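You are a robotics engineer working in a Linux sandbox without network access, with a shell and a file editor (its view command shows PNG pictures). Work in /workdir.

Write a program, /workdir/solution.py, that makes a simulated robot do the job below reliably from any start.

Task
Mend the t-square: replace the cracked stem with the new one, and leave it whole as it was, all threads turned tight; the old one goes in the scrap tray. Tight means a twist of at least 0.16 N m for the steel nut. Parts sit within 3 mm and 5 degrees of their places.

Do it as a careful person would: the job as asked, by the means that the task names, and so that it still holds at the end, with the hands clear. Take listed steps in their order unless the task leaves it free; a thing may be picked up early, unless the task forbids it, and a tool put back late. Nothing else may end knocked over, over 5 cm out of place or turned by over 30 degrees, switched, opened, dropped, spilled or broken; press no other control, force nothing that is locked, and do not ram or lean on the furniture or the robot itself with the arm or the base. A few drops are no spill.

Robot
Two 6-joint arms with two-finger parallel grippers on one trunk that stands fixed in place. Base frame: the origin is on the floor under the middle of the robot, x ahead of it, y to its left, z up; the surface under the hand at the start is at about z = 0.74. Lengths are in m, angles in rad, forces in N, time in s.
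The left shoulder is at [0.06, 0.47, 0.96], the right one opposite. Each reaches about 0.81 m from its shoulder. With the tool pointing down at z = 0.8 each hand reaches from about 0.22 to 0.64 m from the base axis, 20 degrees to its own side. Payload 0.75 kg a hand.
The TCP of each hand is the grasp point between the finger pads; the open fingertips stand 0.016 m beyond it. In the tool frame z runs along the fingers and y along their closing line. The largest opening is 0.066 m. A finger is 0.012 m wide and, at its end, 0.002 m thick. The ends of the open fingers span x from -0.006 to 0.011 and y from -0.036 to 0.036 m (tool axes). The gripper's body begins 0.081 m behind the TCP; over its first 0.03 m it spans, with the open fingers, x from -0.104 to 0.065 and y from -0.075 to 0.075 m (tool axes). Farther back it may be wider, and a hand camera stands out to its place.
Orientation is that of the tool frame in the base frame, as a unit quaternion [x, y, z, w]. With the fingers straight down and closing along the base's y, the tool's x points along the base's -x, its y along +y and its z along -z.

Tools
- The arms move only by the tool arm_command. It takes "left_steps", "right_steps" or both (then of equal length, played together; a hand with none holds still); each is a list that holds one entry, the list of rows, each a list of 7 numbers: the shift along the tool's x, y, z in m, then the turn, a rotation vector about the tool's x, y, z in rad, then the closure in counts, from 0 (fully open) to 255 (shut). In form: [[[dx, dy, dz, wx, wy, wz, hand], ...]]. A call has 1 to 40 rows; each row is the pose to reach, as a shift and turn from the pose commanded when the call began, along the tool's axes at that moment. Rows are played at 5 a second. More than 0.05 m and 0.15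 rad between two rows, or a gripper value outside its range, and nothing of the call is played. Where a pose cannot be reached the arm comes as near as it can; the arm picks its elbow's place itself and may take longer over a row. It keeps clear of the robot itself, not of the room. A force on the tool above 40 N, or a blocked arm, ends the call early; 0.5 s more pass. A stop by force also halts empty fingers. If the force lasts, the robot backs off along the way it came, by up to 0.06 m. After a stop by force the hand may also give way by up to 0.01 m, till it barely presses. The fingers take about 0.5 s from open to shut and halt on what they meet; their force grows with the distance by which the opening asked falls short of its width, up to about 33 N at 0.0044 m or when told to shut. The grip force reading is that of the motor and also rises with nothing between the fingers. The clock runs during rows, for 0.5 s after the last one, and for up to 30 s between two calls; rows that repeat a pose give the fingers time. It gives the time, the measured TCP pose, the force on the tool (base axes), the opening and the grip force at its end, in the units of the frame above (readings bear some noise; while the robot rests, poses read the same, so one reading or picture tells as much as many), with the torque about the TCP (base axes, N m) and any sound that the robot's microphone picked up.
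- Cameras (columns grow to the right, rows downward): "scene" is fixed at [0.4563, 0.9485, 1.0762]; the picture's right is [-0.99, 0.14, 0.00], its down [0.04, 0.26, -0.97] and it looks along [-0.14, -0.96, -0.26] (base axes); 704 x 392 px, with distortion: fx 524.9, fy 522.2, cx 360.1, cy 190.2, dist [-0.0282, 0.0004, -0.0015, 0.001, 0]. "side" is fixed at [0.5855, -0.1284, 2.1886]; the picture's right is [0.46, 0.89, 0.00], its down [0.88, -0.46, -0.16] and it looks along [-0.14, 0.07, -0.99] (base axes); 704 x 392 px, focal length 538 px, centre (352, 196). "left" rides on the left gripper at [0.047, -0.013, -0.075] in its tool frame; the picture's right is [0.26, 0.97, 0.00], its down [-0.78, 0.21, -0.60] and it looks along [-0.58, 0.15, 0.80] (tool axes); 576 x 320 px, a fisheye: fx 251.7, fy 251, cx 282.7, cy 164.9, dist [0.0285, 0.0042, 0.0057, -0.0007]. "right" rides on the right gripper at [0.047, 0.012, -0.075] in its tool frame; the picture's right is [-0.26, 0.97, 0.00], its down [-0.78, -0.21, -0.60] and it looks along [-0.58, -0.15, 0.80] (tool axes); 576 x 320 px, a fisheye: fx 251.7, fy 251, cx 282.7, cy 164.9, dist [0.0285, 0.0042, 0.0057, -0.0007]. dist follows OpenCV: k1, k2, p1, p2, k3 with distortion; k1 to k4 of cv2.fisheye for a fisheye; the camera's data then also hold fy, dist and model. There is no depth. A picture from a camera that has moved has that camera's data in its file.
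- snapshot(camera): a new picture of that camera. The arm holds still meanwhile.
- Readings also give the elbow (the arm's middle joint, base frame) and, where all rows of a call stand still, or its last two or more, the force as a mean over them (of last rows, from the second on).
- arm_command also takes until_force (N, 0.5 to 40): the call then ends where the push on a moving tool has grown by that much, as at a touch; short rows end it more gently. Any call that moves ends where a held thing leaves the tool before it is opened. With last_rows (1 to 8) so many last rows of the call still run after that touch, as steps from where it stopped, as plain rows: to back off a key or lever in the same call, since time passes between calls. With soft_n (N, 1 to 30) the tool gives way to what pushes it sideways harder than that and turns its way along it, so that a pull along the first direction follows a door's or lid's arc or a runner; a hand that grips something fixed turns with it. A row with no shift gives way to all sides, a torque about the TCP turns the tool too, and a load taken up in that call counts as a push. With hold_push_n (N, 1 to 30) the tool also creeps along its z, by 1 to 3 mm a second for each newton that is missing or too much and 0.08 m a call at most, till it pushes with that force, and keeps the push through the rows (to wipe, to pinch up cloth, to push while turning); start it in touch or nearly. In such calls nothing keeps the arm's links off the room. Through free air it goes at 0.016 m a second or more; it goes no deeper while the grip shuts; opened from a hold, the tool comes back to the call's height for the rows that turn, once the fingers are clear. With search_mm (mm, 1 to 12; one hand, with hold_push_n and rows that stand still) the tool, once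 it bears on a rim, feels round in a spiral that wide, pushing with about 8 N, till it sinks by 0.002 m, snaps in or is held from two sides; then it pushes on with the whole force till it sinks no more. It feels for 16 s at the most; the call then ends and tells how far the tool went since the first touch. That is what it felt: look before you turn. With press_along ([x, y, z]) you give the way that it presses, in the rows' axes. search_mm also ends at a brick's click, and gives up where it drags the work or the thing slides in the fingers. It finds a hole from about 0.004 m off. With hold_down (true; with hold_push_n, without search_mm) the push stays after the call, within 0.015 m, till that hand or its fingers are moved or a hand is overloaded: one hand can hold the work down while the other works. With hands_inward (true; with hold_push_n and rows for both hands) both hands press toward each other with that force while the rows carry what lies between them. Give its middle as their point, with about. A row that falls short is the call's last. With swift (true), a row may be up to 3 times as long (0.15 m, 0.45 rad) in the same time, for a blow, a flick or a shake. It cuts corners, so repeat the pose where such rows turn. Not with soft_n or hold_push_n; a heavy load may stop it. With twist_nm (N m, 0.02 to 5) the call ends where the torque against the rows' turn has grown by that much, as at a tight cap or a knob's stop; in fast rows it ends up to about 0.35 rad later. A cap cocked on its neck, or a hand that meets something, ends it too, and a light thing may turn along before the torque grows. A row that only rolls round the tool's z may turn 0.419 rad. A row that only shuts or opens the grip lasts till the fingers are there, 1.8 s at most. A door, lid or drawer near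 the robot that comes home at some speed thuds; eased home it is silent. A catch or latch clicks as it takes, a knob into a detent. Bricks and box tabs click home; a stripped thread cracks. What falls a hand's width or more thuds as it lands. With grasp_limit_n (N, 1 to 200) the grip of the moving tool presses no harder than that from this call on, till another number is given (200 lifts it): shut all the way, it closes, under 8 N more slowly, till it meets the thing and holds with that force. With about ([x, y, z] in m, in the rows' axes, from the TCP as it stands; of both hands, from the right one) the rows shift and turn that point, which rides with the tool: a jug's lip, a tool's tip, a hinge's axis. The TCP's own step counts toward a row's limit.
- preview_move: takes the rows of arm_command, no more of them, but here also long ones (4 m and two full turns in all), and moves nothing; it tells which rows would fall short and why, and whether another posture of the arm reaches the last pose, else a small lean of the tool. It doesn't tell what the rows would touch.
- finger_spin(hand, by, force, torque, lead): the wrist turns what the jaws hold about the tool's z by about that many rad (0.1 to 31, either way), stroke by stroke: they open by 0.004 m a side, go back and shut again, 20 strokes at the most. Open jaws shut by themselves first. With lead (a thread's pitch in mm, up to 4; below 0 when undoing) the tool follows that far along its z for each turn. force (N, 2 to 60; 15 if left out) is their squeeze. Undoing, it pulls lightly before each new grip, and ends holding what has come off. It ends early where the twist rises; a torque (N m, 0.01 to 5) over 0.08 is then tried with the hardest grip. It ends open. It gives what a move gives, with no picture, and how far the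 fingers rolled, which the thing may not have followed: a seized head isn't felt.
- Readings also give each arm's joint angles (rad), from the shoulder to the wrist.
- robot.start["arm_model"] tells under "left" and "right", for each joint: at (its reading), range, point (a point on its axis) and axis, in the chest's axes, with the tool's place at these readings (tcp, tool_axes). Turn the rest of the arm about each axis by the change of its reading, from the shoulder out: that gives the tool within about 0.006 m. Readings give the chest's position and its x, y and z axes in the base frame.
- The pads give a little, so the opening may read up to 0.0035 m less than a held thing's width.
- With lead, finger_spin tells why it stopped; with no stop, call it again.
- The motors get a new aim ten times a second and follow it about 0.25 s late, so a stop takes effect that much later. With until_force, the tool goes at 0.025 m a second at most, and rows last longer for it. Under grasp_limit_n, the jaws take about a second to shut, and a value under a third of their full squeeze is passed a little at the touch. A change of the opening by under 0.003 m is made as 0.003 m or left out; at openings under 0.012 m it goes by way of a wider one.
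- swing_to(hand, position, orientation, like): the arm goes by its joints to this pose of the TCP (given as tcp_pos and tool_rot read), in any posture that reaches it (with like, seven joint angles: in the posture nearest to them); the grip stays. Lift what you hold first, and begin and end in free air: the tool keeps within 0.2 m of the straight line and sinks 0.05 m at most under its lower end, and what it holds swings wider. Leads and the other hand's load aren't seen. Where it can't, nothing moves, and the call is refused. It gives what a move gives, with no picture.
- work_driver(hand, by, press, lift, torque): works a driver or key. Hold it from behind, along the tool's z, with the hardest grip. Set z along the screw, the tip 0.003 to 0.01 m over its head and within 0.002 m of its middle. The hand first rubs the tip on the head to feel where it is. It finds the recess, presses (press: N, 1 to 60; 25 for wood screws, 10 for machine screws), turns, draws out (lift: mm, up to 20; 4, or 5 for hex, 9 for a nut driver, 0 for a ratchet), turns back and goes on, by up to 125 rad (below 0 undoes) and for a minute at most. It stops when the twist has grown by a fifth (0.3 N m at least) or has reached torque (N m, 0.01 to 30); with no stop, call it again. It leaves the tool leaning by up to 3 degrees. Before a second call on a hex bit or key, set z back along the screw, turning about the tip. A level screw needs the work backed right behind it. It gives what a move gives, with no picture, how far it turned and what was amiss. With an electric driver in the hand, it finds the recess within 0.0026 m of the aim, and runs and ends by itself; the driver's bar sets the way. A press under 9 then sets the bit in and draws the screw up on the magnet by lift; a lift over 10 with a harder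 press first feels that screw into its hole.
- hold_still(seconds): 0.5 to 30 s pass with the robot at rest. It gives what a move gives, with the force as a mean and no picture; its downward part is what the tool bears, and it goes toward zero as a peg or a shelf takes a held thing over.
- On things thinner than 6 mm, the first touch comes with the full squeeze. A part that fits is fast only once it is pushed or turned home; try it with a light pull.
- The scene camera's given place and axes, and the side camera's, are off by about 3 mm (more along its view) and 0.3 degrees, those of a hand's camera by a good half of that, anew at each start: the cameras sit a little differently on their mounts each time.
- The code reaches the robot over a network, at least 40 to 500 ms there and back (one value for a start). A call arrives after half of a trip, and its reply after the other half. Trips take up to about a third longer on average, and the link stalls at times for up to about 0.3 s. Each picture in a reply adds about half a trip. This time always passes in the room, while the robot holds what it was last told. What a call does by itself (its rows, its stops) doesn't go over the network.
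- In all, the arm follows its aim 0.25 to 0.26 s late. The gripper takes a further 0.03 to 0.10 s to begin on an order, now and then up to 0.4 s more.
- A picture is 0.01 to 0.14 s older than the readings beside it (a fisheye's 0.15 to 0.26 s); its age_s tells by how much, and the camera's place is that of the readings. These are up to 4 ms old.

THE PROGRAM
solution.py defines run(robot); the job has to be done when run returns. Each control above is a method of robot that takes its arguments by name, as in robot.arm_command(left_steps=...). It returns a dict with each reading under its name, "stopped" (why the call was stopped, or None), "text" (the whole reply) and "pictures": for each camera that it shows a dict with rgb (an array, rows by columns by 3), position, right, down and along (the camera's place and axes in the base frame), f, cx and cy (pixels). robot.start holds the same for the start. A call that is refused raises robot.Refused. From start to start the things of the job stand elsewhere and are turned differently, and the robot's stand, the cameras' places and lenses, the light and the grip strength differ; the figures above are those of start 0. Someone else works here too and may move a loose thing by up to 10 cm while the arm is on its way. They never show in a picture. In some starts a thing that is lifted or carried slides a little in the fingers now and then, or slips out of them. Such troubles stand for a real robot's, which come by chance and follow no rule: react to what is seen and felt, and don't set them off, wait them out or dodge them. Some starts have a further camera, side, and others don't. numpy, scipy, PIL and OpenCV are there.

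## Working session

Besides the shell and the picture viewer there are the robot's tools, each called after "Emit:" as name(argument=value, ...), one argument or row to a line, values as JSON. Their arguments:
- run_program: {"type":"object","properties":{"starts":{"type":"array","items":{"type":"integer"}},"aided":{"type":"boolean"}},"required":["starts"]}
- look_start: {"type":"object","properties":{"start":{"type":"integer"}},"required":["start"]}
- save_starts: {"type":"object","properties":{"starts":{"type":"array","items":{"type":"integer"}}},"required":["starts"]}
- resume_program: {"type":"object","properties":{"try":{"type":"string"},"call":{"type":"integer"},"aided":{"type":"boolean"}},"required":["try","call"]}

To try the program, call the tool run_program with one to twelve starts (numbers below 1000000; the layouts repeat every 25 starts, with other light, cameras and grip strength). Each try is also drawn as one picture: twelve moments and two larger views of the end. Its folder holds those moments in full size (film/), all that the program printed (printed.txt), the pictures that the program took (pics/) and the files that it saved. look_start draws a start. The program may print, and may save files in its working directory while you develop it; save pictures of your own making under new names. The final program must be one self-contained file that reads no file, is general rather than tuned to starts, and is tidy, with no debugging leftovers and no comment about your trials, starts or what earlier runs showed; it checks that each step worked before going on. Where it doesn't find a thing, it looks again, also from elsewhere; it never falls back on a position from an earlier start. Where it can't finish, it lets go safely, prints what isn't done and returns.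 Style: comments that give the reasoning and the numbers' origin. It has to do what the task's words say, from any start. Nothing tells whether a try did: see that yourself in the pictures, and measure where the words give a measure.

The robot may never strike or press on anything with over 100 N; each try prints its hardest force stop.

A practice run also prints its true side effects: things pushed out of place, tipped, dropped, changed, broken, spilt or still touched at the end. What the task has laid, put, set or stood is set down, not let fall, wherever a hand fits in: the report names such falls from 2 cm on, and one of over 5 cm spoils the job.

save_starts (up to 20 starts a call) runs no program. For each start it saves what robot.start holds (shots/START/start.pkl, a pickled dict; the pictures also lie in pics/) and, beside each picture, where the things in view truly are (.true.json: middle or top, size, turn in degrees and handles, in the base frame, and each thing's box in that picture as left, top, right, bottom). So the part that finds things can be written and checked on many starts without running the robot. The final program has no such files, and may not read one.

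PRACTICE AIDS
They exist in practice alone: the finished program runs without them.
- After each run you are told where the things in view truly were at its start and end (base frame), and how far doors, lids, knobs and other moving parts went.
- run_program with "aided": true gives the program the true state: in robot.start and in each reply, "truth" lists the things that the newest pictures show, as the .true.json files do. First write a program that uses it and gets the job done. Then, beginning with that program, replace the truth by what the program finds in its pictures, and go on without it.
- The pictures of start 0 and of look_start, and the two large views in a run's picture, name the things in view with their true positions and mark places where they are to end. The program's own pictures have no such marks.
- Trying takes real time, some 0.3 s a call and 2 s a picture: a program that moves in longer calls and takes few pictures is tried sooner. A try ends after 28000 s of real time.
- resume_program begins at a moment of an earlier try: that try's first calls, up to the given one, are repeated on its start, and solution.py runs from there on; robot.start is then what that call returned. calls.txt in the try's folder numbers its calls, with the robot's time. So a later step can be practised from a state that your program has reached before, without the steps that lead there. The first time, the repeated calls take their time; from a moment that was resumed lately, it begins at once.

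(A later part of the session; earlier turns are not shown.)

```bash
cd /workdir && ls && wc -l parts/* && cat build.sh && cat ed.py && cat parts/10_* parts/20_*
```

```text
aided.py
build.sh
bundle.py
cp.py
dev.py
drops.py
e1.py
e2.py
e3.py
e4.py
e5.py
e_base.py
ed.py
err1.py
errmodel.py
exp_base.py
exp_common.py
exp_tq.py
fing.py
fingers0.py
gentle.py
geo1.py
geo2.py
harness.py
kin0.py
lag.py
lag2.py
lag3.py
lay.py
lg.py
mont.py
mt.py
o1.txt
o2.txt
p1.py
p2.py
p3.py
parts
parts_v1
parts_v2
parts_v3
pics
raw.py
reach.py
replay.py
res.py
runs
shots
show.py
slips.py
solution.py
start0
summ.py
t_b.py
t_fall.py
t_free.py
t_hue.py
t_long.py
t_long2.py
t_long3.py
t_long4.py
t_long5.py
t_nut.py
t_nut2.py
t_nut3.py
t_spot.py
t_strip.py
t_tray.py
t_weak.py
t_weak2.py
tips.py
tri.py
v
   140 parts/10_geometry.py
   148 parts/20_models.py
   236 parts/30_fit.py
   107 parts/35_find.py
   318 parts/40_arm.py
    97 parts/50_world.py
   292 parts/60_eyes.py
   282 parts/70_hands.py
   357 parts/80_job.py
  1977 total
#!/bin/bash
cd /workdir; cat parts/*.py "$@" > solution.py; python3 -c "import ast;ast.parse(open('solution.py').read())"
def sub(p,old,new,count=1):
    p=glob.glob('/workdir/parts/'+p+'*')[0]; s=open(p).read(); assert s.count(old)>=1,(p,old); open(p,'w').write(s.replace(old,new,count))
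def between(p,a,b,new):
    p=glob.glob('/workdir/parts/'+p+'*')[0]; s=open(p).read(); i=s.index(a); j=s.index(b,i) if b else len(s); open(p,'w').write(s[:i]+new+s[j:])
import glob
from functools import cached_property

import cv2
import numpy as np
from scipy.ndimage import maximum_filter1d
from scipy.spatial.transform import Rotation

MM = 1e-3
DEG = np.pi / 180
UP = np.array([0.0, 0.0, 1.0])


# ---------------------------------------------------------------- poses (4 x 4 matrices)

def turn(vector):
    return Rotation.from_rotvec(vector).as_matrix()


def turn_of(matrix):
    return Rotation.from_matrix(matrix).as_rotvec()


def pose(position=(0, 0, 0), rotation=None):
    T = np.eye(4)
    T[:3, 3] = position
    if rotation is not None:
        T[:3, :3] = rotation
    return T


def flat_pose(x, y, z, yaw=0.0):
    return pose((x, y, z), turn(UP * yaw))


def about(point, rotation):
    return pose(point - rotation @ point, rotation)


def inverse(T):
    return pose(-T[:3, :3].T @ T[:3, 3], T[:3, :3].T)


def apply(T, points):
    return np.asarray(points, float) @ T[:3, :3].T + T[:3, 3]


def nudge(step):
    """The pose that a shift and a rotation vector, six numbers in all, stand for."""
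    return pose(step[:3], turn(step[3:]))


def step_of(T):
    return np.r_[T[:3, 3], turn_of(T[:3, :3])]


def carry_over(T):
    """6 x 6 matrix that rewrites a small step in T's own axes as a step in the outer axes."""
    R, p = T[:3, :3], T[:3, 3]
    return np.block([[R, np.cross(p, R.T).T], [np.zeros((3, 3)), R]])


def spread(shift, angle):
    """Covariance of a step from standard deviations, one or three for each half."""
    return np.diag(np.r_[np.broadcast_to(shift, 3), np.broadcast_to(angle, 3)] ** 2)


def yaw_of(T):
    return np.arctan2(T[1, 0], T[0, 0])


def tilt_of(T):
    return np.arccos(np.clip(T[2, 2], -1, 1))


def wrap(angle, period=2 * np.pi):
    return (angle + period / 2) % period - period / 2


def unit(v):
    v = np.asarray(v, float)
    return v / (np.linalg.norm(v, axis=-1, keepdims=True) + 1e-12)


# ---------------------------------------------------------------- pictures

class View:
    """One picture with its lens. `pose` is the camera's place as the robot gives it."""

    def __init__(self, picture):
        self.rgb = np.asarray(picture["rgb"], np.float32)
        self.height, self.width = self.rgb.shape[:2]
        self.focal = np.array([picture["f"], picture.get("fy", picture["f"])])
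        self.centre = np.array([picture["cx"], picture["cy"]])
        self.fisheye = picture.get("model") == "fisheye"
        self.dist = np.r_[picture.get("dist", []), np.zeros(5)][:5]
        axes = np.array([picture["right"], picture["down"], picture["along"]]).T
        self.pose = pose(picture["position"], Rotation.from_matrix(axes).as_matrix())
        # In logarithms a shadow only adds a constant, so an edge keeps its contrast in the
        # shade of the hand. The 6 grey levels keep the grain of black pixels from blowing up.
        self.log = np.log(cv2.GaussianBlur(self.rgb, (0, 0), 0.6) + 6)

    def project(self, points):
        """Pixels of points in camera axes (OpenCV's two lens models)."""
        x, y, z = np.moveaxis(np.asarray(points, float), -1, 0)
        k = self.dist
        if self.fisheye:
            r = np.hypot(x, y) + 1e-12
            t = np.minimum(np.arctan2(r, z), 2.0)
            scale = t * (1 + k[0] * t**2 + k[1] * t**4 + k[2] * t**6 + k[3] * t**8) / r
            u, v = x * scale, y * scale
        else:
            z = np.maximum(z, 0.5 * np.hypot(x, y) + 1e-9)
            x, y = x / z, y / z
            r2 = x * x + y * y
            radial = 1 + k[0] * r2 + k[1] * r2**2 + k[4] * r2**3
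            u = x * radial + 2 * k[2] * x * y + k[3] * (r2 + 2 * x * x)
            v = y * radial + 2 * k[3] * x * y + k[2] * (r2 + 2 * y * y)
        return np.stack([u, v], -1) * self.focal + self.centre

    def rays(self, pixels):
        """Unit directions, in camera axes, of the hand camera's pixels."""
        xy = (np.asarray(pixels, float) - self.centre) / self.focal
        r = np.linalg.norm(xy, axis=-1, keepdims=True) + 1e-12
        t, k = np.minimum(r, 1.6), self.dist
        for _ in range(6):
            t = np.minimum(r, 1.6) / (1 + k[0] * t**2 + k[1] * t**4 + k[2] * t**6 + k[3] * t**8)
        return np.concatenate([xy / r * np.sin(t), np.cos(t)], -1)

    def inside(self, pixels, margin=3):
        u, v = pixels[..., 0], pixels[..., 1]
        ok = (u > margin) & (v > margin) & (u < self.width - 1 - margin) & (v < self.height - 1 - margin)
        if self.fisheye:  # its picture is a disc as wide as the frame
            ok &= np.linalg.norm(pixels - self.centre, axis=-1) < 0.485 * self.width - margin
        return ok

    def sample(self, image, pixels):
        """Values of `image` at a 2-D array of pixels."""
        pixels = np.asarray(pixels, np.float32)
        return cv2.remap(image, pixels[..., 0], pixels[..., 1], cv2.INTER_LINEAR,
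                         borderMode=cv2.BORDER_REPLICATE)


# ---------------------------------------------------------------- shapes of the things

# Colours in full light. Only their ratios count, so exposure and colour cast drop out.
COLOURS = {
    "mat": (127, 156, 130), "plate": (205, 205, 205), "board": (150, 150, 150),
    "maple": (235, 200, 150), "ebony": (55, 50, 48), "walnut": (115, 75, 55),
    "block": (220, 180, 115), "strip": (50, 50, 52), "steel": (190, 190, 185),
    "collar": (180, 180, 175), "brass": (215, 180, 100), "hole": (30, 25, 20), "tray": (200, 70, 65), "finger": (40, 40, 40),
}
LOG_COLOUR = {name: np.log(np.array(rgb, float)) for name, rgb in COLOURS.items()}
SIDE_SHADE = np.log(0.65)  # the lamps hang overhead, so upright faces are the darker ones


class Prism:
    """An upright convex prism; outline (counter-clockwise) and heights are given in mm."""

    def __init__(self, outline, low, high, material, pitch=4.0):
        self.outline = np.array(outline, float) * MM
        self.low, self.high, self.material, self.pitch = low * MM, high * MM, material, pitch * MM

    def planes(self):
        along = np.roll(self.outline, -1, 0) - self.outline
        normal = unit(np.c_[along[:, 1], -along[:, 0], np.zeros(len(along))])
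        offset = (normal[:, :2] * self.outline).sum(1)
        return np.vstack([normal, UP, -UP]), np.r_[offset, self.high, -self.low]

    def rims(self):
        """Points and tangents along the upper and the lower rim."""
        points, tangents = [], []
        for a, b in zip(self.outline, np.roll(self.outline, -1, 0)):
            length = np.linalg.norm(b - a)
            count = max(1, int(round(length / max(self.pitch, length / 40))))
            for share in (np.arange(count) + 0.5) / count:
                for z in (self.high, self.low) if self.high - self.low > MM else (self.high,):
                    points.append(np.r_[a + share * (b - a), z])
                    tangents.append(np.r_[(b - a) / length, 0])
        return np.array(points), np.array(tangents)


def box(x0, x1, y0, y1, low, high, material, pitch=4.0):
    x0, x1 = sorted((x0, x1))
    y0, y1 = sorted((y0, y1))
    return Prism([(x0, y0), (x1, y0), (x1, y1), (x0, y1)], low, high, material, pitch)


def disc(x, y, radius, low, high, material, sides=24):
    a = np.arange(sides) * 2 * np.pi / sides
    r = radius / np.cos(np.pi / sides)
    return Prism(np.c_[x + r * np.cos(a), y + r * np.sin(a)], low, high, material)


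class Shape:
    """A rigid thing made of prisms, with points along its rims to look for in pictures."""

    def __init__(self, prisms):
        self.prisms = prisms
        self.planes = [p.planes() for p in prisms]
        rims = [p.rims() for p in prisms]
        self.points = np.vstack([r[0] for r in rims])
        self.tangents = np.vstack([r[1] for r in rims])
        self.owner = np.concatenate([np.full(len(r[0]), k) for k, r in enumerate(rims)])

    def hit(self, T, rays):
        """Distance and log colour at which the camera's rays meet this shape, posed at T."""
        eye, rays = inverse(T)[:3, 3], rays @ T[:3, :3]
        depth, colour = np.full(len(rays), np.inf), np.zeros((len(rays), 3))
        which = np.full(len(rays), -1)
        for k, (normal, offset) in enumerate(self.planes):
            rate = rays @ normal.T + 1e-12
            t = (offset - normal @ eye) / rate
            entries = np.where(rate < 0, t, -np.inf)
            enter, leave = entries.max(1), np.where(rate > 0, t, np.inf).min(1)
            first = (enter < leave) & (enter > 0) & (enter < depth)
            upright = entries[first].argmax(1) < len(offset) - 2
            depth[first], which[first] = enter[first], k
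            colour[first] = LOG_COLOUR[self.prisms[k].material] + SIDE_SHADE * upright[:, None]
        return depth, colour, which

    @cached_property
    def middle(self):
        return (self.points.min(0) + self.points.max(0)) / 2

    @cached_property
    def skin(self):
        """Points all over top and underside, too close together for a stud to fit between them."""
        lines = [np.arange(a.min() + 2 * MM, a.max() - MM, 4 * MM) for a in self.points.T[:2]]
        grid, points = np.stack(np.meshgrid(*lines, [0.0]), -1).reshape(-1, 3), []
        for eye in (100 * UP, -100 * UP):
            depth = self.hit(pose(-eye), unit(grid - eye))[0]
            points.append(eye + depth[depth < np.inf, None] * unit(grid - eye)[depth < np.inf])
        return np.vstack(points)


def pair(make):
    return make(1) + make(-1)


def hole(x, y, radius, top, sides=16):
    return disc(x, y, radius, top - 0.1, top + 0.02, "hole", sides)


def rounded_bar(radius, reach, low, high, material):
    a = np.linspace(0, np.pi, 9)
    end = np.c_[radius * np.cos(a), reach + radius * np.sin(a)]
    return Prism(np.vstack([end, -end]), low, high, material, pitch=2.5)


# The parts' sizes in mm, measured in close pictures. The jig's frame has its origin on the mat
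# under the middle of the two studs, x along the stem toward its tail, z up. Stem, strip and nut
# have theirs in their lower faces, at the middle of their holes.
STUD_Y, STUD_TOP, PLATE_TOP = 32 * MM, 51 * MM, 14 * MM
STEM_SEAT, STRIP_SEAT, NUT_SEAT, BOARD_SEAT = 28 * MM, 33 * MM, 41 * MM, 20 * MM
STEM_WIDTH, STRIP_WIDTH, NUT_WIDTH = 44 * MM, 24 * MM, 23 * MM
STEM_HEIGHT, STRIP_HEIGHT, NUT_HEIGHT = 5 * MM, 8 * MM, 13 * MM
JIG = Shape(
    [box(-35, 315, -90, 90, 0, 14, "plate"), box(-18, 18, -75, 75, 14, 27.3, "walnut"),
     box(245, 265, -30, 30, 14, 28, "block")]
    + pair(lambda s: [box(-14, 14, s * 75.5, s * 84, 14, 22, "block"),
                      box(18.4, 27, s * 44, s * 72, 14, 22, "block"),
                      box(-27, -18.4, s * 44, s * 72, 14, 22, "block"),
                      disc(0, s * 32, 3, 28, 50.7, "brass", 12)]))
STEM = Shape(
    [Prism([(-18, -46), (18, -46), (36, -22), (36, 22), (18, 46), (-18, 46)], 0, 5, "maple"),
     box(36, 286, -19.2, 19.2, 0, 5, "maple"), hole(268, 0, 3.5, 5)]
    + pair(lambda s: [box(36, 281, s * 19.2, s * 22, 0, 5, "ebony"), hole(0, s * 32, 3.3, 5)]))
STRIP = Shape([rounded_bar(12, 35, 0, 8, "strip")] + pair(lambda s: [hole(0, s * 32, 3.3, 8)]))
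TRAY = Shape([box(-182, 182, -67, 67, 0, 4, "tray")]
             + pair(lambda s: [box(-185, 185, s * 67, s * 70, 0, 30, "tray"),
                               box(s * 182, s * 185, -70, 70, 0, 30, "tray")]))
BOARD = Shape([box(-26, 294, -55, 55, 0, 8, "board"), box(29, 39, -32, 32, 8, 20, "block"),
               box(229, 239, -32, 32, 8, 20, "block")])
NUT = Shape([disc(0, 0, 12.1, 4, 12.5, "steel", 36), hole(0, 0, 3.2, 12.5, 20),  # the knurled ring
             disc(0, 0, 6.9, 0, 4, "collar", 16), hole(0, 0, 3.2, 0.08, 20)])

# Straight stretches of the +y finger's outline in the tool frame, shut (mm): two ends, a point
# inside the finger, and how many points to look at. Triangulated from the jaws' known travel.
FINGER_LINES = [((-2.64, 0.3, 14), (-25.02, 6.45, -48), (8, 4, -20), 20),
                ((8.4, 3.23, 15), (15.02, 17.31, -18), (3, 3, 0), 14),
                ((6, 0, 16.87), (-2, 0, 16.28), (3, 2, 10), 5),
                ((24.26, 13, -43), (25.03, 22, -43), (20, 17, -50), 5)]
# Corners of a finger's blade and of its knuckle, for the part of the picture that they hide.
FINGER_HULLS = [[(8.4, 0, 17), (8.4, 3.3, 17), (-2.6, 0, 16.5), (-25, 6, -48), (19, 26, -38),
                 (-15, 27, -55), (19, 5, -38)],
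                [(-25, 6, -48), (0, 5, -75), (17, 27, -75), (25, 27, -53), (25, 26, -42),
                 (25, 7, -45), (19, 26, -38), (-15, 27, -55)]]
TIP = 16 * MM  # the fingertips stand this far beyond the TCP
```

```bash
cd /workdir && cat parts/30_* parts/35_*
```

```text
# ---------------------------------------------------------------- fitting shapes to pictures

class Edges:
    """Edge points in camera axes, with their pixels, normals and the colour step to expect."""

    def __init__(self, view, points, tangents, contrast=None, any_hue=False):
        self.view, self.points, self.tangents = view, points, tangents
        self.contrast, self.any_hue = contrast, any_hue
        self.pixels = view.project(points)
        self.along = unit(view.project(points + 1e-5 * tangents) - self.pixels)
        self.normal = np.c_[-self.along[:, 1], self.along[:, 0]]

    def only(self, keep):
        contrast = None if self.contrast is None else self.contrast[keep]
        return Edges(self.view, self.points[keep], self.tangents[keep], contrast, self.any_hue)

    def jacobian(self):
        """Pixels that each point moves along its normal for a small step in camera axes."""
        moved = [self.view.project(self.points + 1e-6 * e) - self.pixels for e in np.eye(3)]
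        shift = np.stack([(m * self.normal).sum(1) for m in moved], 1) / 1e-6
        return np.c_[shift, np.cross(self.points, shift)]

    def profiles(self, image, offsets):
        """The picture across each edge, averaged over 3 pixels along it against the grain."""
        grid = self.pixels[:, None] + offsets[None, :, None] * self.normal[:, None]
        return sum(self.view.sample(image, grid + k * self.along[:, None]) for k in (-1, 0, 1)) / 3

    def answer(self, before, after):
        """How well steps in log colour (point x offset x channel) agree with the expected one, 0 to 1.

        Shadows change brightness but not hue, so hue counts three times as much. Where no
        step is given, any will do that stands out of the grain.
        """
        def stretched(c):
            grey = c.mean(-1, keepdims=True)
            return grey + (c - grey) * (0 if self.any_hue else 3)
        want, got = stretched(self.contrast)[:, None], stretched(after - before)
        size = np.linalg.norm(want, axis=-1)
        along = (want * got).sum(-1) / (size + 1e-9)
        stray = np.sqrt(np.maximum((got**2).sum(-1) - along**2, 0))
        grain = 0.02 + 4 * np.exp(-(before + after).mean(-1) / 2)  # about 4 grey levels
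        strength = np.where(size > 0, along - 0.6 * stray, np.linalg.norm(after - before, axis=-1) - grain)
        return np.tanh(np.maximum(strength, 0) / (0.15 + 0.25 * size))

    def table(self, reach):
        """Agreement at whole-pixel offsets from -reach to reach along each normal."""
        values = self.profiles(self.view.log, np.arange(-reach - 1, reach + 2.0))
        return self.answer(values[:, :-2], values[:, 2:])

    def locate(self, reach):
        """Offset and agreement of the best edge near each point, to a fraction of a pixel."""
        offsets = np.arange(-reach - 1, reach + 1.01, 0.5)
        values = self.profiles(self.view.rgb, offsets) + 6
        step = values[:, 4:] - values[:, :-4]
        agreement = self.answer(np.log(values[:, :-4]), np.log(values[:, 4:]))
        # The logarithm would pull the edge to its dark side, so the peak is taken on grey levels.
        step = step / values.mean(1, keepdims=True)
        slope = np.where(self.contrast.any(1)[:, None], (step * unit(self.contrast)[:, None]).sum(-1),
                         np.linalg.norm(step, axis=-1))
        peak = np.zeros(slope.shape, bool)
        peak[:, 1:-1] = (slope[:, 1:-1] >= slope[:, :-2]) & (slope[:, 1:-1] > slope[:, 2:])
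        offsets = offsets[2:-2]
        merit = peak * agreement * np.exp(-0.5 * (offsets / reach) ** 2)
        rows, k = np.arange(len(slope)), np.clip(merit.argmax(1), 1, len(offsets) - 2)
        a, b, c = slope[rows, k - 1], slope[rows, k], slope[rows, k + 1]
        fraction = np.clip((a - c) / (2 * (a - 2 * b + c) - 1e-9), -0.5, 0.5)
        return offsets[k] + 0.5 * fraction, (peak * agreement)[rows, k]


def visible_edges(view, shape, T, others=(), hidden=None):
    """The rim points of a shape that the camera sees and that part two different colours."""
    edges = Edges(view, apply(T, shape.points), shape.tangents @ T[:3, :3].T)
    keep = view.inside(edges.pixels) & (edges.points[:, 2] > 0.01)
    if hidden is not None:
        keep &= view.sample(hidden, edges.pixels[None])[0] == 0
    edges, owner = edges.only(keep), shape.owner[keep]
    distance = np.linalg.norm(edges.points, axis=1)
    colours, own, covered = [], False, False
    for offset in (-1.2, 1.2, -0.15, 0.15):
        rays = view.rays(edges.pixels + offset * edges.normal)
        depth, colour, which = shape.hit(T, rays)
        colour[np.isinf(depth)] = LOG_COLOUR["mat"]
        for other, place in others:
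            other_depth, other_colour, _ = other.hit(place, rays)
            nearer = other_depth < depth
            depth[nearer], colour[nearer], which[nearer] = other_depth[nearer], other_colour[nearer], -1
        colours.append(colour)
        if abs(offset) < 1:
            own, covered = own | (which == owner), covered | (which != owner) & (depth < distance - MM)
    edges.contrast = colours[1] - colours[0]
    close = colours[3] - colours[2]
    # The fold between two faces of one material may be lit either way, so it is left out.
    keep = own & ~covered & close.any(1) & (np.abs(np.abs(close) + SIDE_SHADE).max(1) > 0.001)
    # Glossy parts mirror the room and holes show what lies below: either may be the lighter side.
    shiny = np.array([prism.material in ("steel", "collar", "strip", "hole") for prism in shape.prisms])[owner]
    edges.contrast[shiny] = 0
    keep &= shiny | (np.linalg.norm(close, axis=1) > 0.1) & ((unit(close) * unit(edges.contrast)).sum(1) > 0.8)
    keep &= np.abs((unit(edges.points) * edges.tangents).sum(1)) < 0.97
    return edges.only(keep)


class Fit:
    """A pose in camera axes with its covariance, and how well the picture bears it out."""

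    def __init__(self, T, expected, covariance=None):
        self.T, self.expected, self.covariance = T, expected, covariance
        self.count = self.share = self.missing = self.support = self.endwise = self.weakest = self.evidence = 0

    def judge(self, edges, found):
        lit = edges.profiles(edges.view.rgb, np.array([-2.0, 2.0])).mean(2).max(1) > 25
        self.count, self.share, self.missing = int(found.sum()), found.mean(), (lit & ~found).mean()
        # In the hand's shadow an edge may drown in the grain; there a miss counts only a third.
        weight = np.where(found | lit, 1, 1 / 3)
        self.support = self.count / weight.sum()
        # Only ends and holes show a slide along a long thing: those that 2 mm move by a pixel.
        motion = np.abs(edges.jacobian() @ carry_over(self.T)[:, :2]) * 2 * MM
        ends = weight[:, None] * np.minimum(motion, 1)
        borne_out = (ends[found].sum(0) + 1) / (ends.sum(0) + 1.5)  # the place in its own x, and in y
        self.endwise, self.weakest = borne_out[0], borne_out.min()
        self.evidence = (weight + 2 * ends[:, 0]) @ np.where(found, 1, -0.5)
        self.edges, self.found, self.lit = edges, found, lit  # DEV
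        return self


def search(edges, covariance):
    """The step within the prior that brings most points onto edges: a shrinking random search."""
    J, rng = edges.jacobian(), np.random.default_rng(0)
    root = np.linalg.cholesky(covariance + 1e-14 * np.eye(6))
    motion = J @ root
    reach = int(np.clip(3 * np.percentile(np.linalg.norm(motion, axis=1), 80), 4, 70))
    table = edges.table(reach)
    rows = np.arange(len(J))
    samples = np.vstack([np.zeros(6), 1.2 * rng.standard_normal((6000, 6))])
    blur = reach / 9
    while True:
        width = 2 * int(blur) + 1
        wide = cv2.blur(maximum_filter1d(table, width, axis=1), (width, 1))
        wide = np.pad(wide - 0.8 * wide.mean(1, keepdims=True), ((0, 0), (1, 1)))
        index = np.clip(np.rint(samples @ motion.T).astype(int) + reach + 1, 0, 2 * reach + 2)
        score = wide[rows, index].mean(1) - 0.002 * (samples**2).sum(1)
        best = samples[np.argsort(-score)[:40]]
        if blur < 0.6:
            return root @ best[0]
        # Scatter anew around the best, by as much as moves the points about one blur width.
        local = np.linalg.inv(motion.T @ motion / len(J) / (0.6 * blur) ** 2 + 4 * np.eye(6))
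        scatter = rng.standard_normal((2000, 6)) @ np.linalg.cholesky(local).T
        samples = np.vstack([best, np.repeat(best, 50, 0) + scatter])
        blur *= 0.7


def fit(edges_at, guess, covariance, least=12):
    """Fits a pose to a picture. `edges_at(T)` gives the edges to expect at a pose."""
    edges, prior = edges_at(guess), np.linalg.inv(covariance + 1e-14 * np.eye(6))
    expected = len(edges.points)
    if expected < least:
        return Fit(guess, expected)
    T = nudge(search(edges.only(slice(None, None, 1 + expected // 400)), covariance)) @ guess
    for reach in (4, 3, 2, 2):
        edges = edges_at(T)
        if len(edges.points) < least:
            return Fit(T, expected)
        offset, agreement = edges.locate(reach)
        J, step, error = edges.jacobian(), np.zeros(6), step_of(T @ inverse(guess))
        for _ in range(5):
            miss = offset - J @ step
            # Neighbouring points err together, so each counts as good to a whole pixel only.
            weight = agreement**2 / (1 + (miss / (0.3 * reach)) ** 2) ** 2
            information = J.T @ (weight[:, None] * J)
            step = np.linalg.solve(information + prior, J.T @ (weight * offset) - prior @ error)
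        T = nudge(step) @ T
    found = (agreement > 0.3) & (np.abs(offset - J @ step) < 1.0)
    return Fit(T, expected, np.linalg.inv(information + prior)).judge(edges, found)


def fit_long(edges_at, guess, covariance):
    """Long edges fit however far a thing is slid along its x, so if its ends do not, it is slid."""
    first = fit(edges_at, guess, covariance)
    if first.support < 0.4 or first.endwise > 0.6:
        return first
    along = carry_over(first.T)[:, 0] * 4 * MM
    fits = [fit(edges_at, T @ pose((way * MM, 0, 0)), covariance + np.outer(along, along))
            for T, way in zip([guess, first.T] * 4, (-30, -20, -10, 0, 0, 10, 20, 30))]
    best = max(fits, key=lambda found: found.evidence)
    # Eight more tries have more chances to fit by luck, so the best has to be clearly better.
    better = best.evidence > first.evidence + 15 + 0.1 * first.expected
    return best if better and best.endwise > 0.5 and best.support > 0.6 else first


def finger_points(points, side, opening):
    return (np.array(points, float) * MM + [0, opening / 2, 0]) * [1, side, 1]


def finger_edges(view, tool, opening):
    """The fingers' outline: dark inside, lighter outside, whatever lies behind it."""
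    points, tangents, within = [], [], []
    for side in (1, -1):
        for a, b, inner, count in FINGER_LINES:
            a, b, inner = finger_points([a, b, inner], side, opening)
            points += list(np.linspace(a, b, count))
            tangents += [unit(b - a)] * count
            within += [inner] * count
    edges = Edges(view, apply(tool, points), np.array(tangents) @ tool[:3, :3].T, any_hue=True)
    outward = np.sign(((edges.pixels - view.project(apply(tool, within))) * edges.normal).sum(1))
    edges.contrast = outward[:, None] * np.ones(3)
    return edges.only(view.inside(edges.pixels, 8))


def finger_mask(view, tool, opening):
    mask = np.zeros((view.height, view.width), np.uint8)
    for side in (1, -1):
        for hull in FINGER_HULLS:
            corners = apply(tool, finger_points(hull, side, opening))
            # Straight edges bend in a fisheye, so points between the corners are added.
            cloud = np.vstack([(1 - t) * corners[:, None] + t * corners for t in (0, 0.25, 0.5)])
            outline = cv2.convexHull(view.project(cloud.reshape(-1, 3)).astype(np.int32))
            cv2.fillConvexPoly(mask, outline, 1)
    return cv2.dilate(mask, np.ones((9, 9), np.uint8)).astype(np.float32)


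class Group(Shape):
    """Several shapes that lie together, each at its own pose."""

    def __init__(self, members):
        self.prisms, self.planes, points, tangents, owner = [], [], [], [], []
        for shape, T in members:
            owner.append(shape.owner + len(self.prisms))
            self.prisms += shape.prisms
            for normal, offset in shape.planes:
                normal = normal @ T[:3, :3].T
                self.planes.append((normal, offset + normal @ T[:3, 3]))
            points.append(apply(T, shape.points))
            tangents.append(shape.tangents @ T[:3, :3].T)
        self.points, self.tangents = np.vstack(points), np.vstack(tangents)
        self.owner = np.concatenate(owner)


# ---------------------------------------------------------------- searching a picture for a shape

def hues(log):
    """Red against green, and green against blue."""
    return np.stack([log[..., 0] - log[..., 1], log[..., 1] - log[..., 2]], -1)


def kinds(hue, mat):
    """How much a hue looks like mat, grey, wood or the tray's red, going by the mat's own hue."""
    known = hues(np.array([LOG_COLOUR[name] for name in ("mat", "plate", "maple", "tray")]))
    known[3] = (known[2] + known[3]) / 2  # glare and shade leave the red much paler
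    distance = (((hue - mat)[..., None, :] - (known - known[0])) ** 2).sum(-1)
    weight = np.exp(-(distance - distance.min(-1, keepdims=True)) / (2 * 0.09**2))
    return weight / weight.sum(-1, keepdims=True)


def colours_at(view, pixels, clear):
    """The kinds of colour at some pixels, fading out in the dark."""
    flat = view.sample(cv2.GaussianBlur(view.log, (0, 0), 1.2), pixels)
    hue, grey = hues(flat), flat.mean(-1)
    # In glare the red is cut off first, which would make pale wood look green.
    hue[..., 0] = np.where(flat[..., 0] > np.log(250), hue.max(-1), hue[..., 0])
    # A camera's colour cast shifts all hues alike, by up to 0.08; the lit mat shows how.
    mat = hues(LOG_COLOUR["mat"])
    like = clear & (grey > np.log(60)) & (np.linalg.norm(hue - mat, axis=-1) < 0.13)
    if like.sum() > 100:
        mat = np.median(hue[like], 0)
    return kinds(hue, mat) * np.clip(np.exp(grey) / 40, 0, 1)[..., None]


def colour_plan(shape, cell):
    """Places on and around a shape, seen from above, and each kind of colour's worth there."""
    low, high = shape.points[:, :2].min(0) - 0.02, shape.points[:, :2].max(0) + 0.02
    grid = np.stack(np.meshgrid(*[np.arange(a, b, cell / 2) for a, b in zip(low, high)]), -1)
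    places = grid.reshape(-1, 2)
    depth, colour, _ = shape.hit(pose(-100 * UP), unit(np.c_[places, np.full(len(places), -100)]))
    on = np.isfinite(depth)
    width = 2 * int(0.018 / (cell / 2)) + 1
    near = cv2.dilate(on.reshape(grid.shape[:2]).astype(np.uint8), np.ones((width, width), np.uint8))
    around = (near.ravel() > 0) & ~on
    kind = kinds(hues(colour), hues(LOG_COLOUR["mat"])).argmax(1)
    own = np.bincount(kind[on], minlength=4) > 0.2 * on.sum()
    # Each of the shape's main colours has an equal say, and so has the absence of them around it.
    worth = np.zeros((len(places), 4))
    worth[around] = np.where(own, -1, 1) / around.sum()
    for k in range(4):
        cells = on & (kind == k)
        worth[cells] = np.where(np.arange(4) == k, 1, -1) / max(cells.sum(), 0.2 * on.sum())
    return places, worth / np.abs(worth[:, 0]).sum()


def doubled(x, y):
    """A direction with its angle doubled, so that an edge looks the same from either side."""
    return np.stack([x * x - y * y, 2 * x * y], -1)


def likely_poses(view, camera, shape, height, count):
    """Scores and level poses at which a shape's plan best matches the picture, laid flat at a height.

    Big things go by their colours, which a lean of the camera by some degrees leaves in place.
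    Nuts and strip have none of their own, so they go by the direction of their edges.
    """
    # The plane is sampled around what the middle of the picture's upper half shows.
    eye, sight = inverse(camera)[:3, 3], unit([0, -0.3, 1]) @ camera[:3, :3]
    distance = (height - eye[2]) / sight[2]
    by_colour = shape not in (NUT, STRIP)
    cell = 6 * MM if by_colour else 1.5 * MM
    line, (x, y, _) = np.arange(-1.4 * distance, 1.4 * distance, cell), eye + distance * sight
    grid = np.stack(np.broadcast_arrays(x + line, y + line[:, None], height), -1)
    pixels = view.project(apply(camera, grid))
    clear = view.inside(pixels) & (view.sample(view.blocked, pixels) == 0)
    if not clear.any():
        return []
    if by_colour:
        features = colours_at(view, pixels, clear)
        places, worth = colour_plan(shape, cell)
    else:
        flat = view.sample(view.log, pixels)
        features = doubled(*np.gradient(flat, axis=(1, 0))).sum(2)
        features /= np.linalg.norm(features, axis=-1, keepdims=True) + 0.1**2
        top = shape.points[:, 2] > shape.points[:, 2].max() - MM
        places = shape.points[top, :2]
    features = cv2.GaussianBlur((features * clear[..., None]).astype(np.float32), (0, 0), 0.8)
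    middle = (places.min(0) + places.max(0)) / 2
    half = int(np.linalg.norm(places - middle, axis=1).max() / cell) + 2
    features = np.pad(features, ((half, half), (half, half), (0, 0)))
    period = 1 if shape is NUT else 180 if shape is STRIP else 360
    yaws = np.arange(0, period, 4) * DEG
    scores = []
    for yaw in yaws:
        R = turn(UP * yaw)[:2, :2]
        if not by_colour:
            along = shape.tangents[top, :2] @ R.T
            worth = doubled(along[:, 1], -along[:, 0]) / top.sum()
        column, row = (np.rint((places - middle) @ R.T / cell).astype(int) + half).T
        stencil = np.zeros((2 * half + 1, 2 * half + 1, worth.shape[1]), np.float32)
        np.add.at(stencil, (row, column), worth)
        scores.append(cv2.matchTemplate(features, stencil, cv2.TM_CCORR))
    scores, poses = np.array(scores), []
    for _ in range(count):
        k, row, column = np.unravel_index(scores.argmax(), scores.shape)
        poses.append((scores.max(), flat_pose(*grid[row, column], yaws[k]) @ pose(np.r_[-middle, 0])))
        similar = np.abs(wrap(yaws - yaws[k], period * DEG)) < 20 * DEG
        scores[similar, max(row - 7, 0):row + 8, max(column - 7, 0):column + 8] = -np.inf
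    return poses
```

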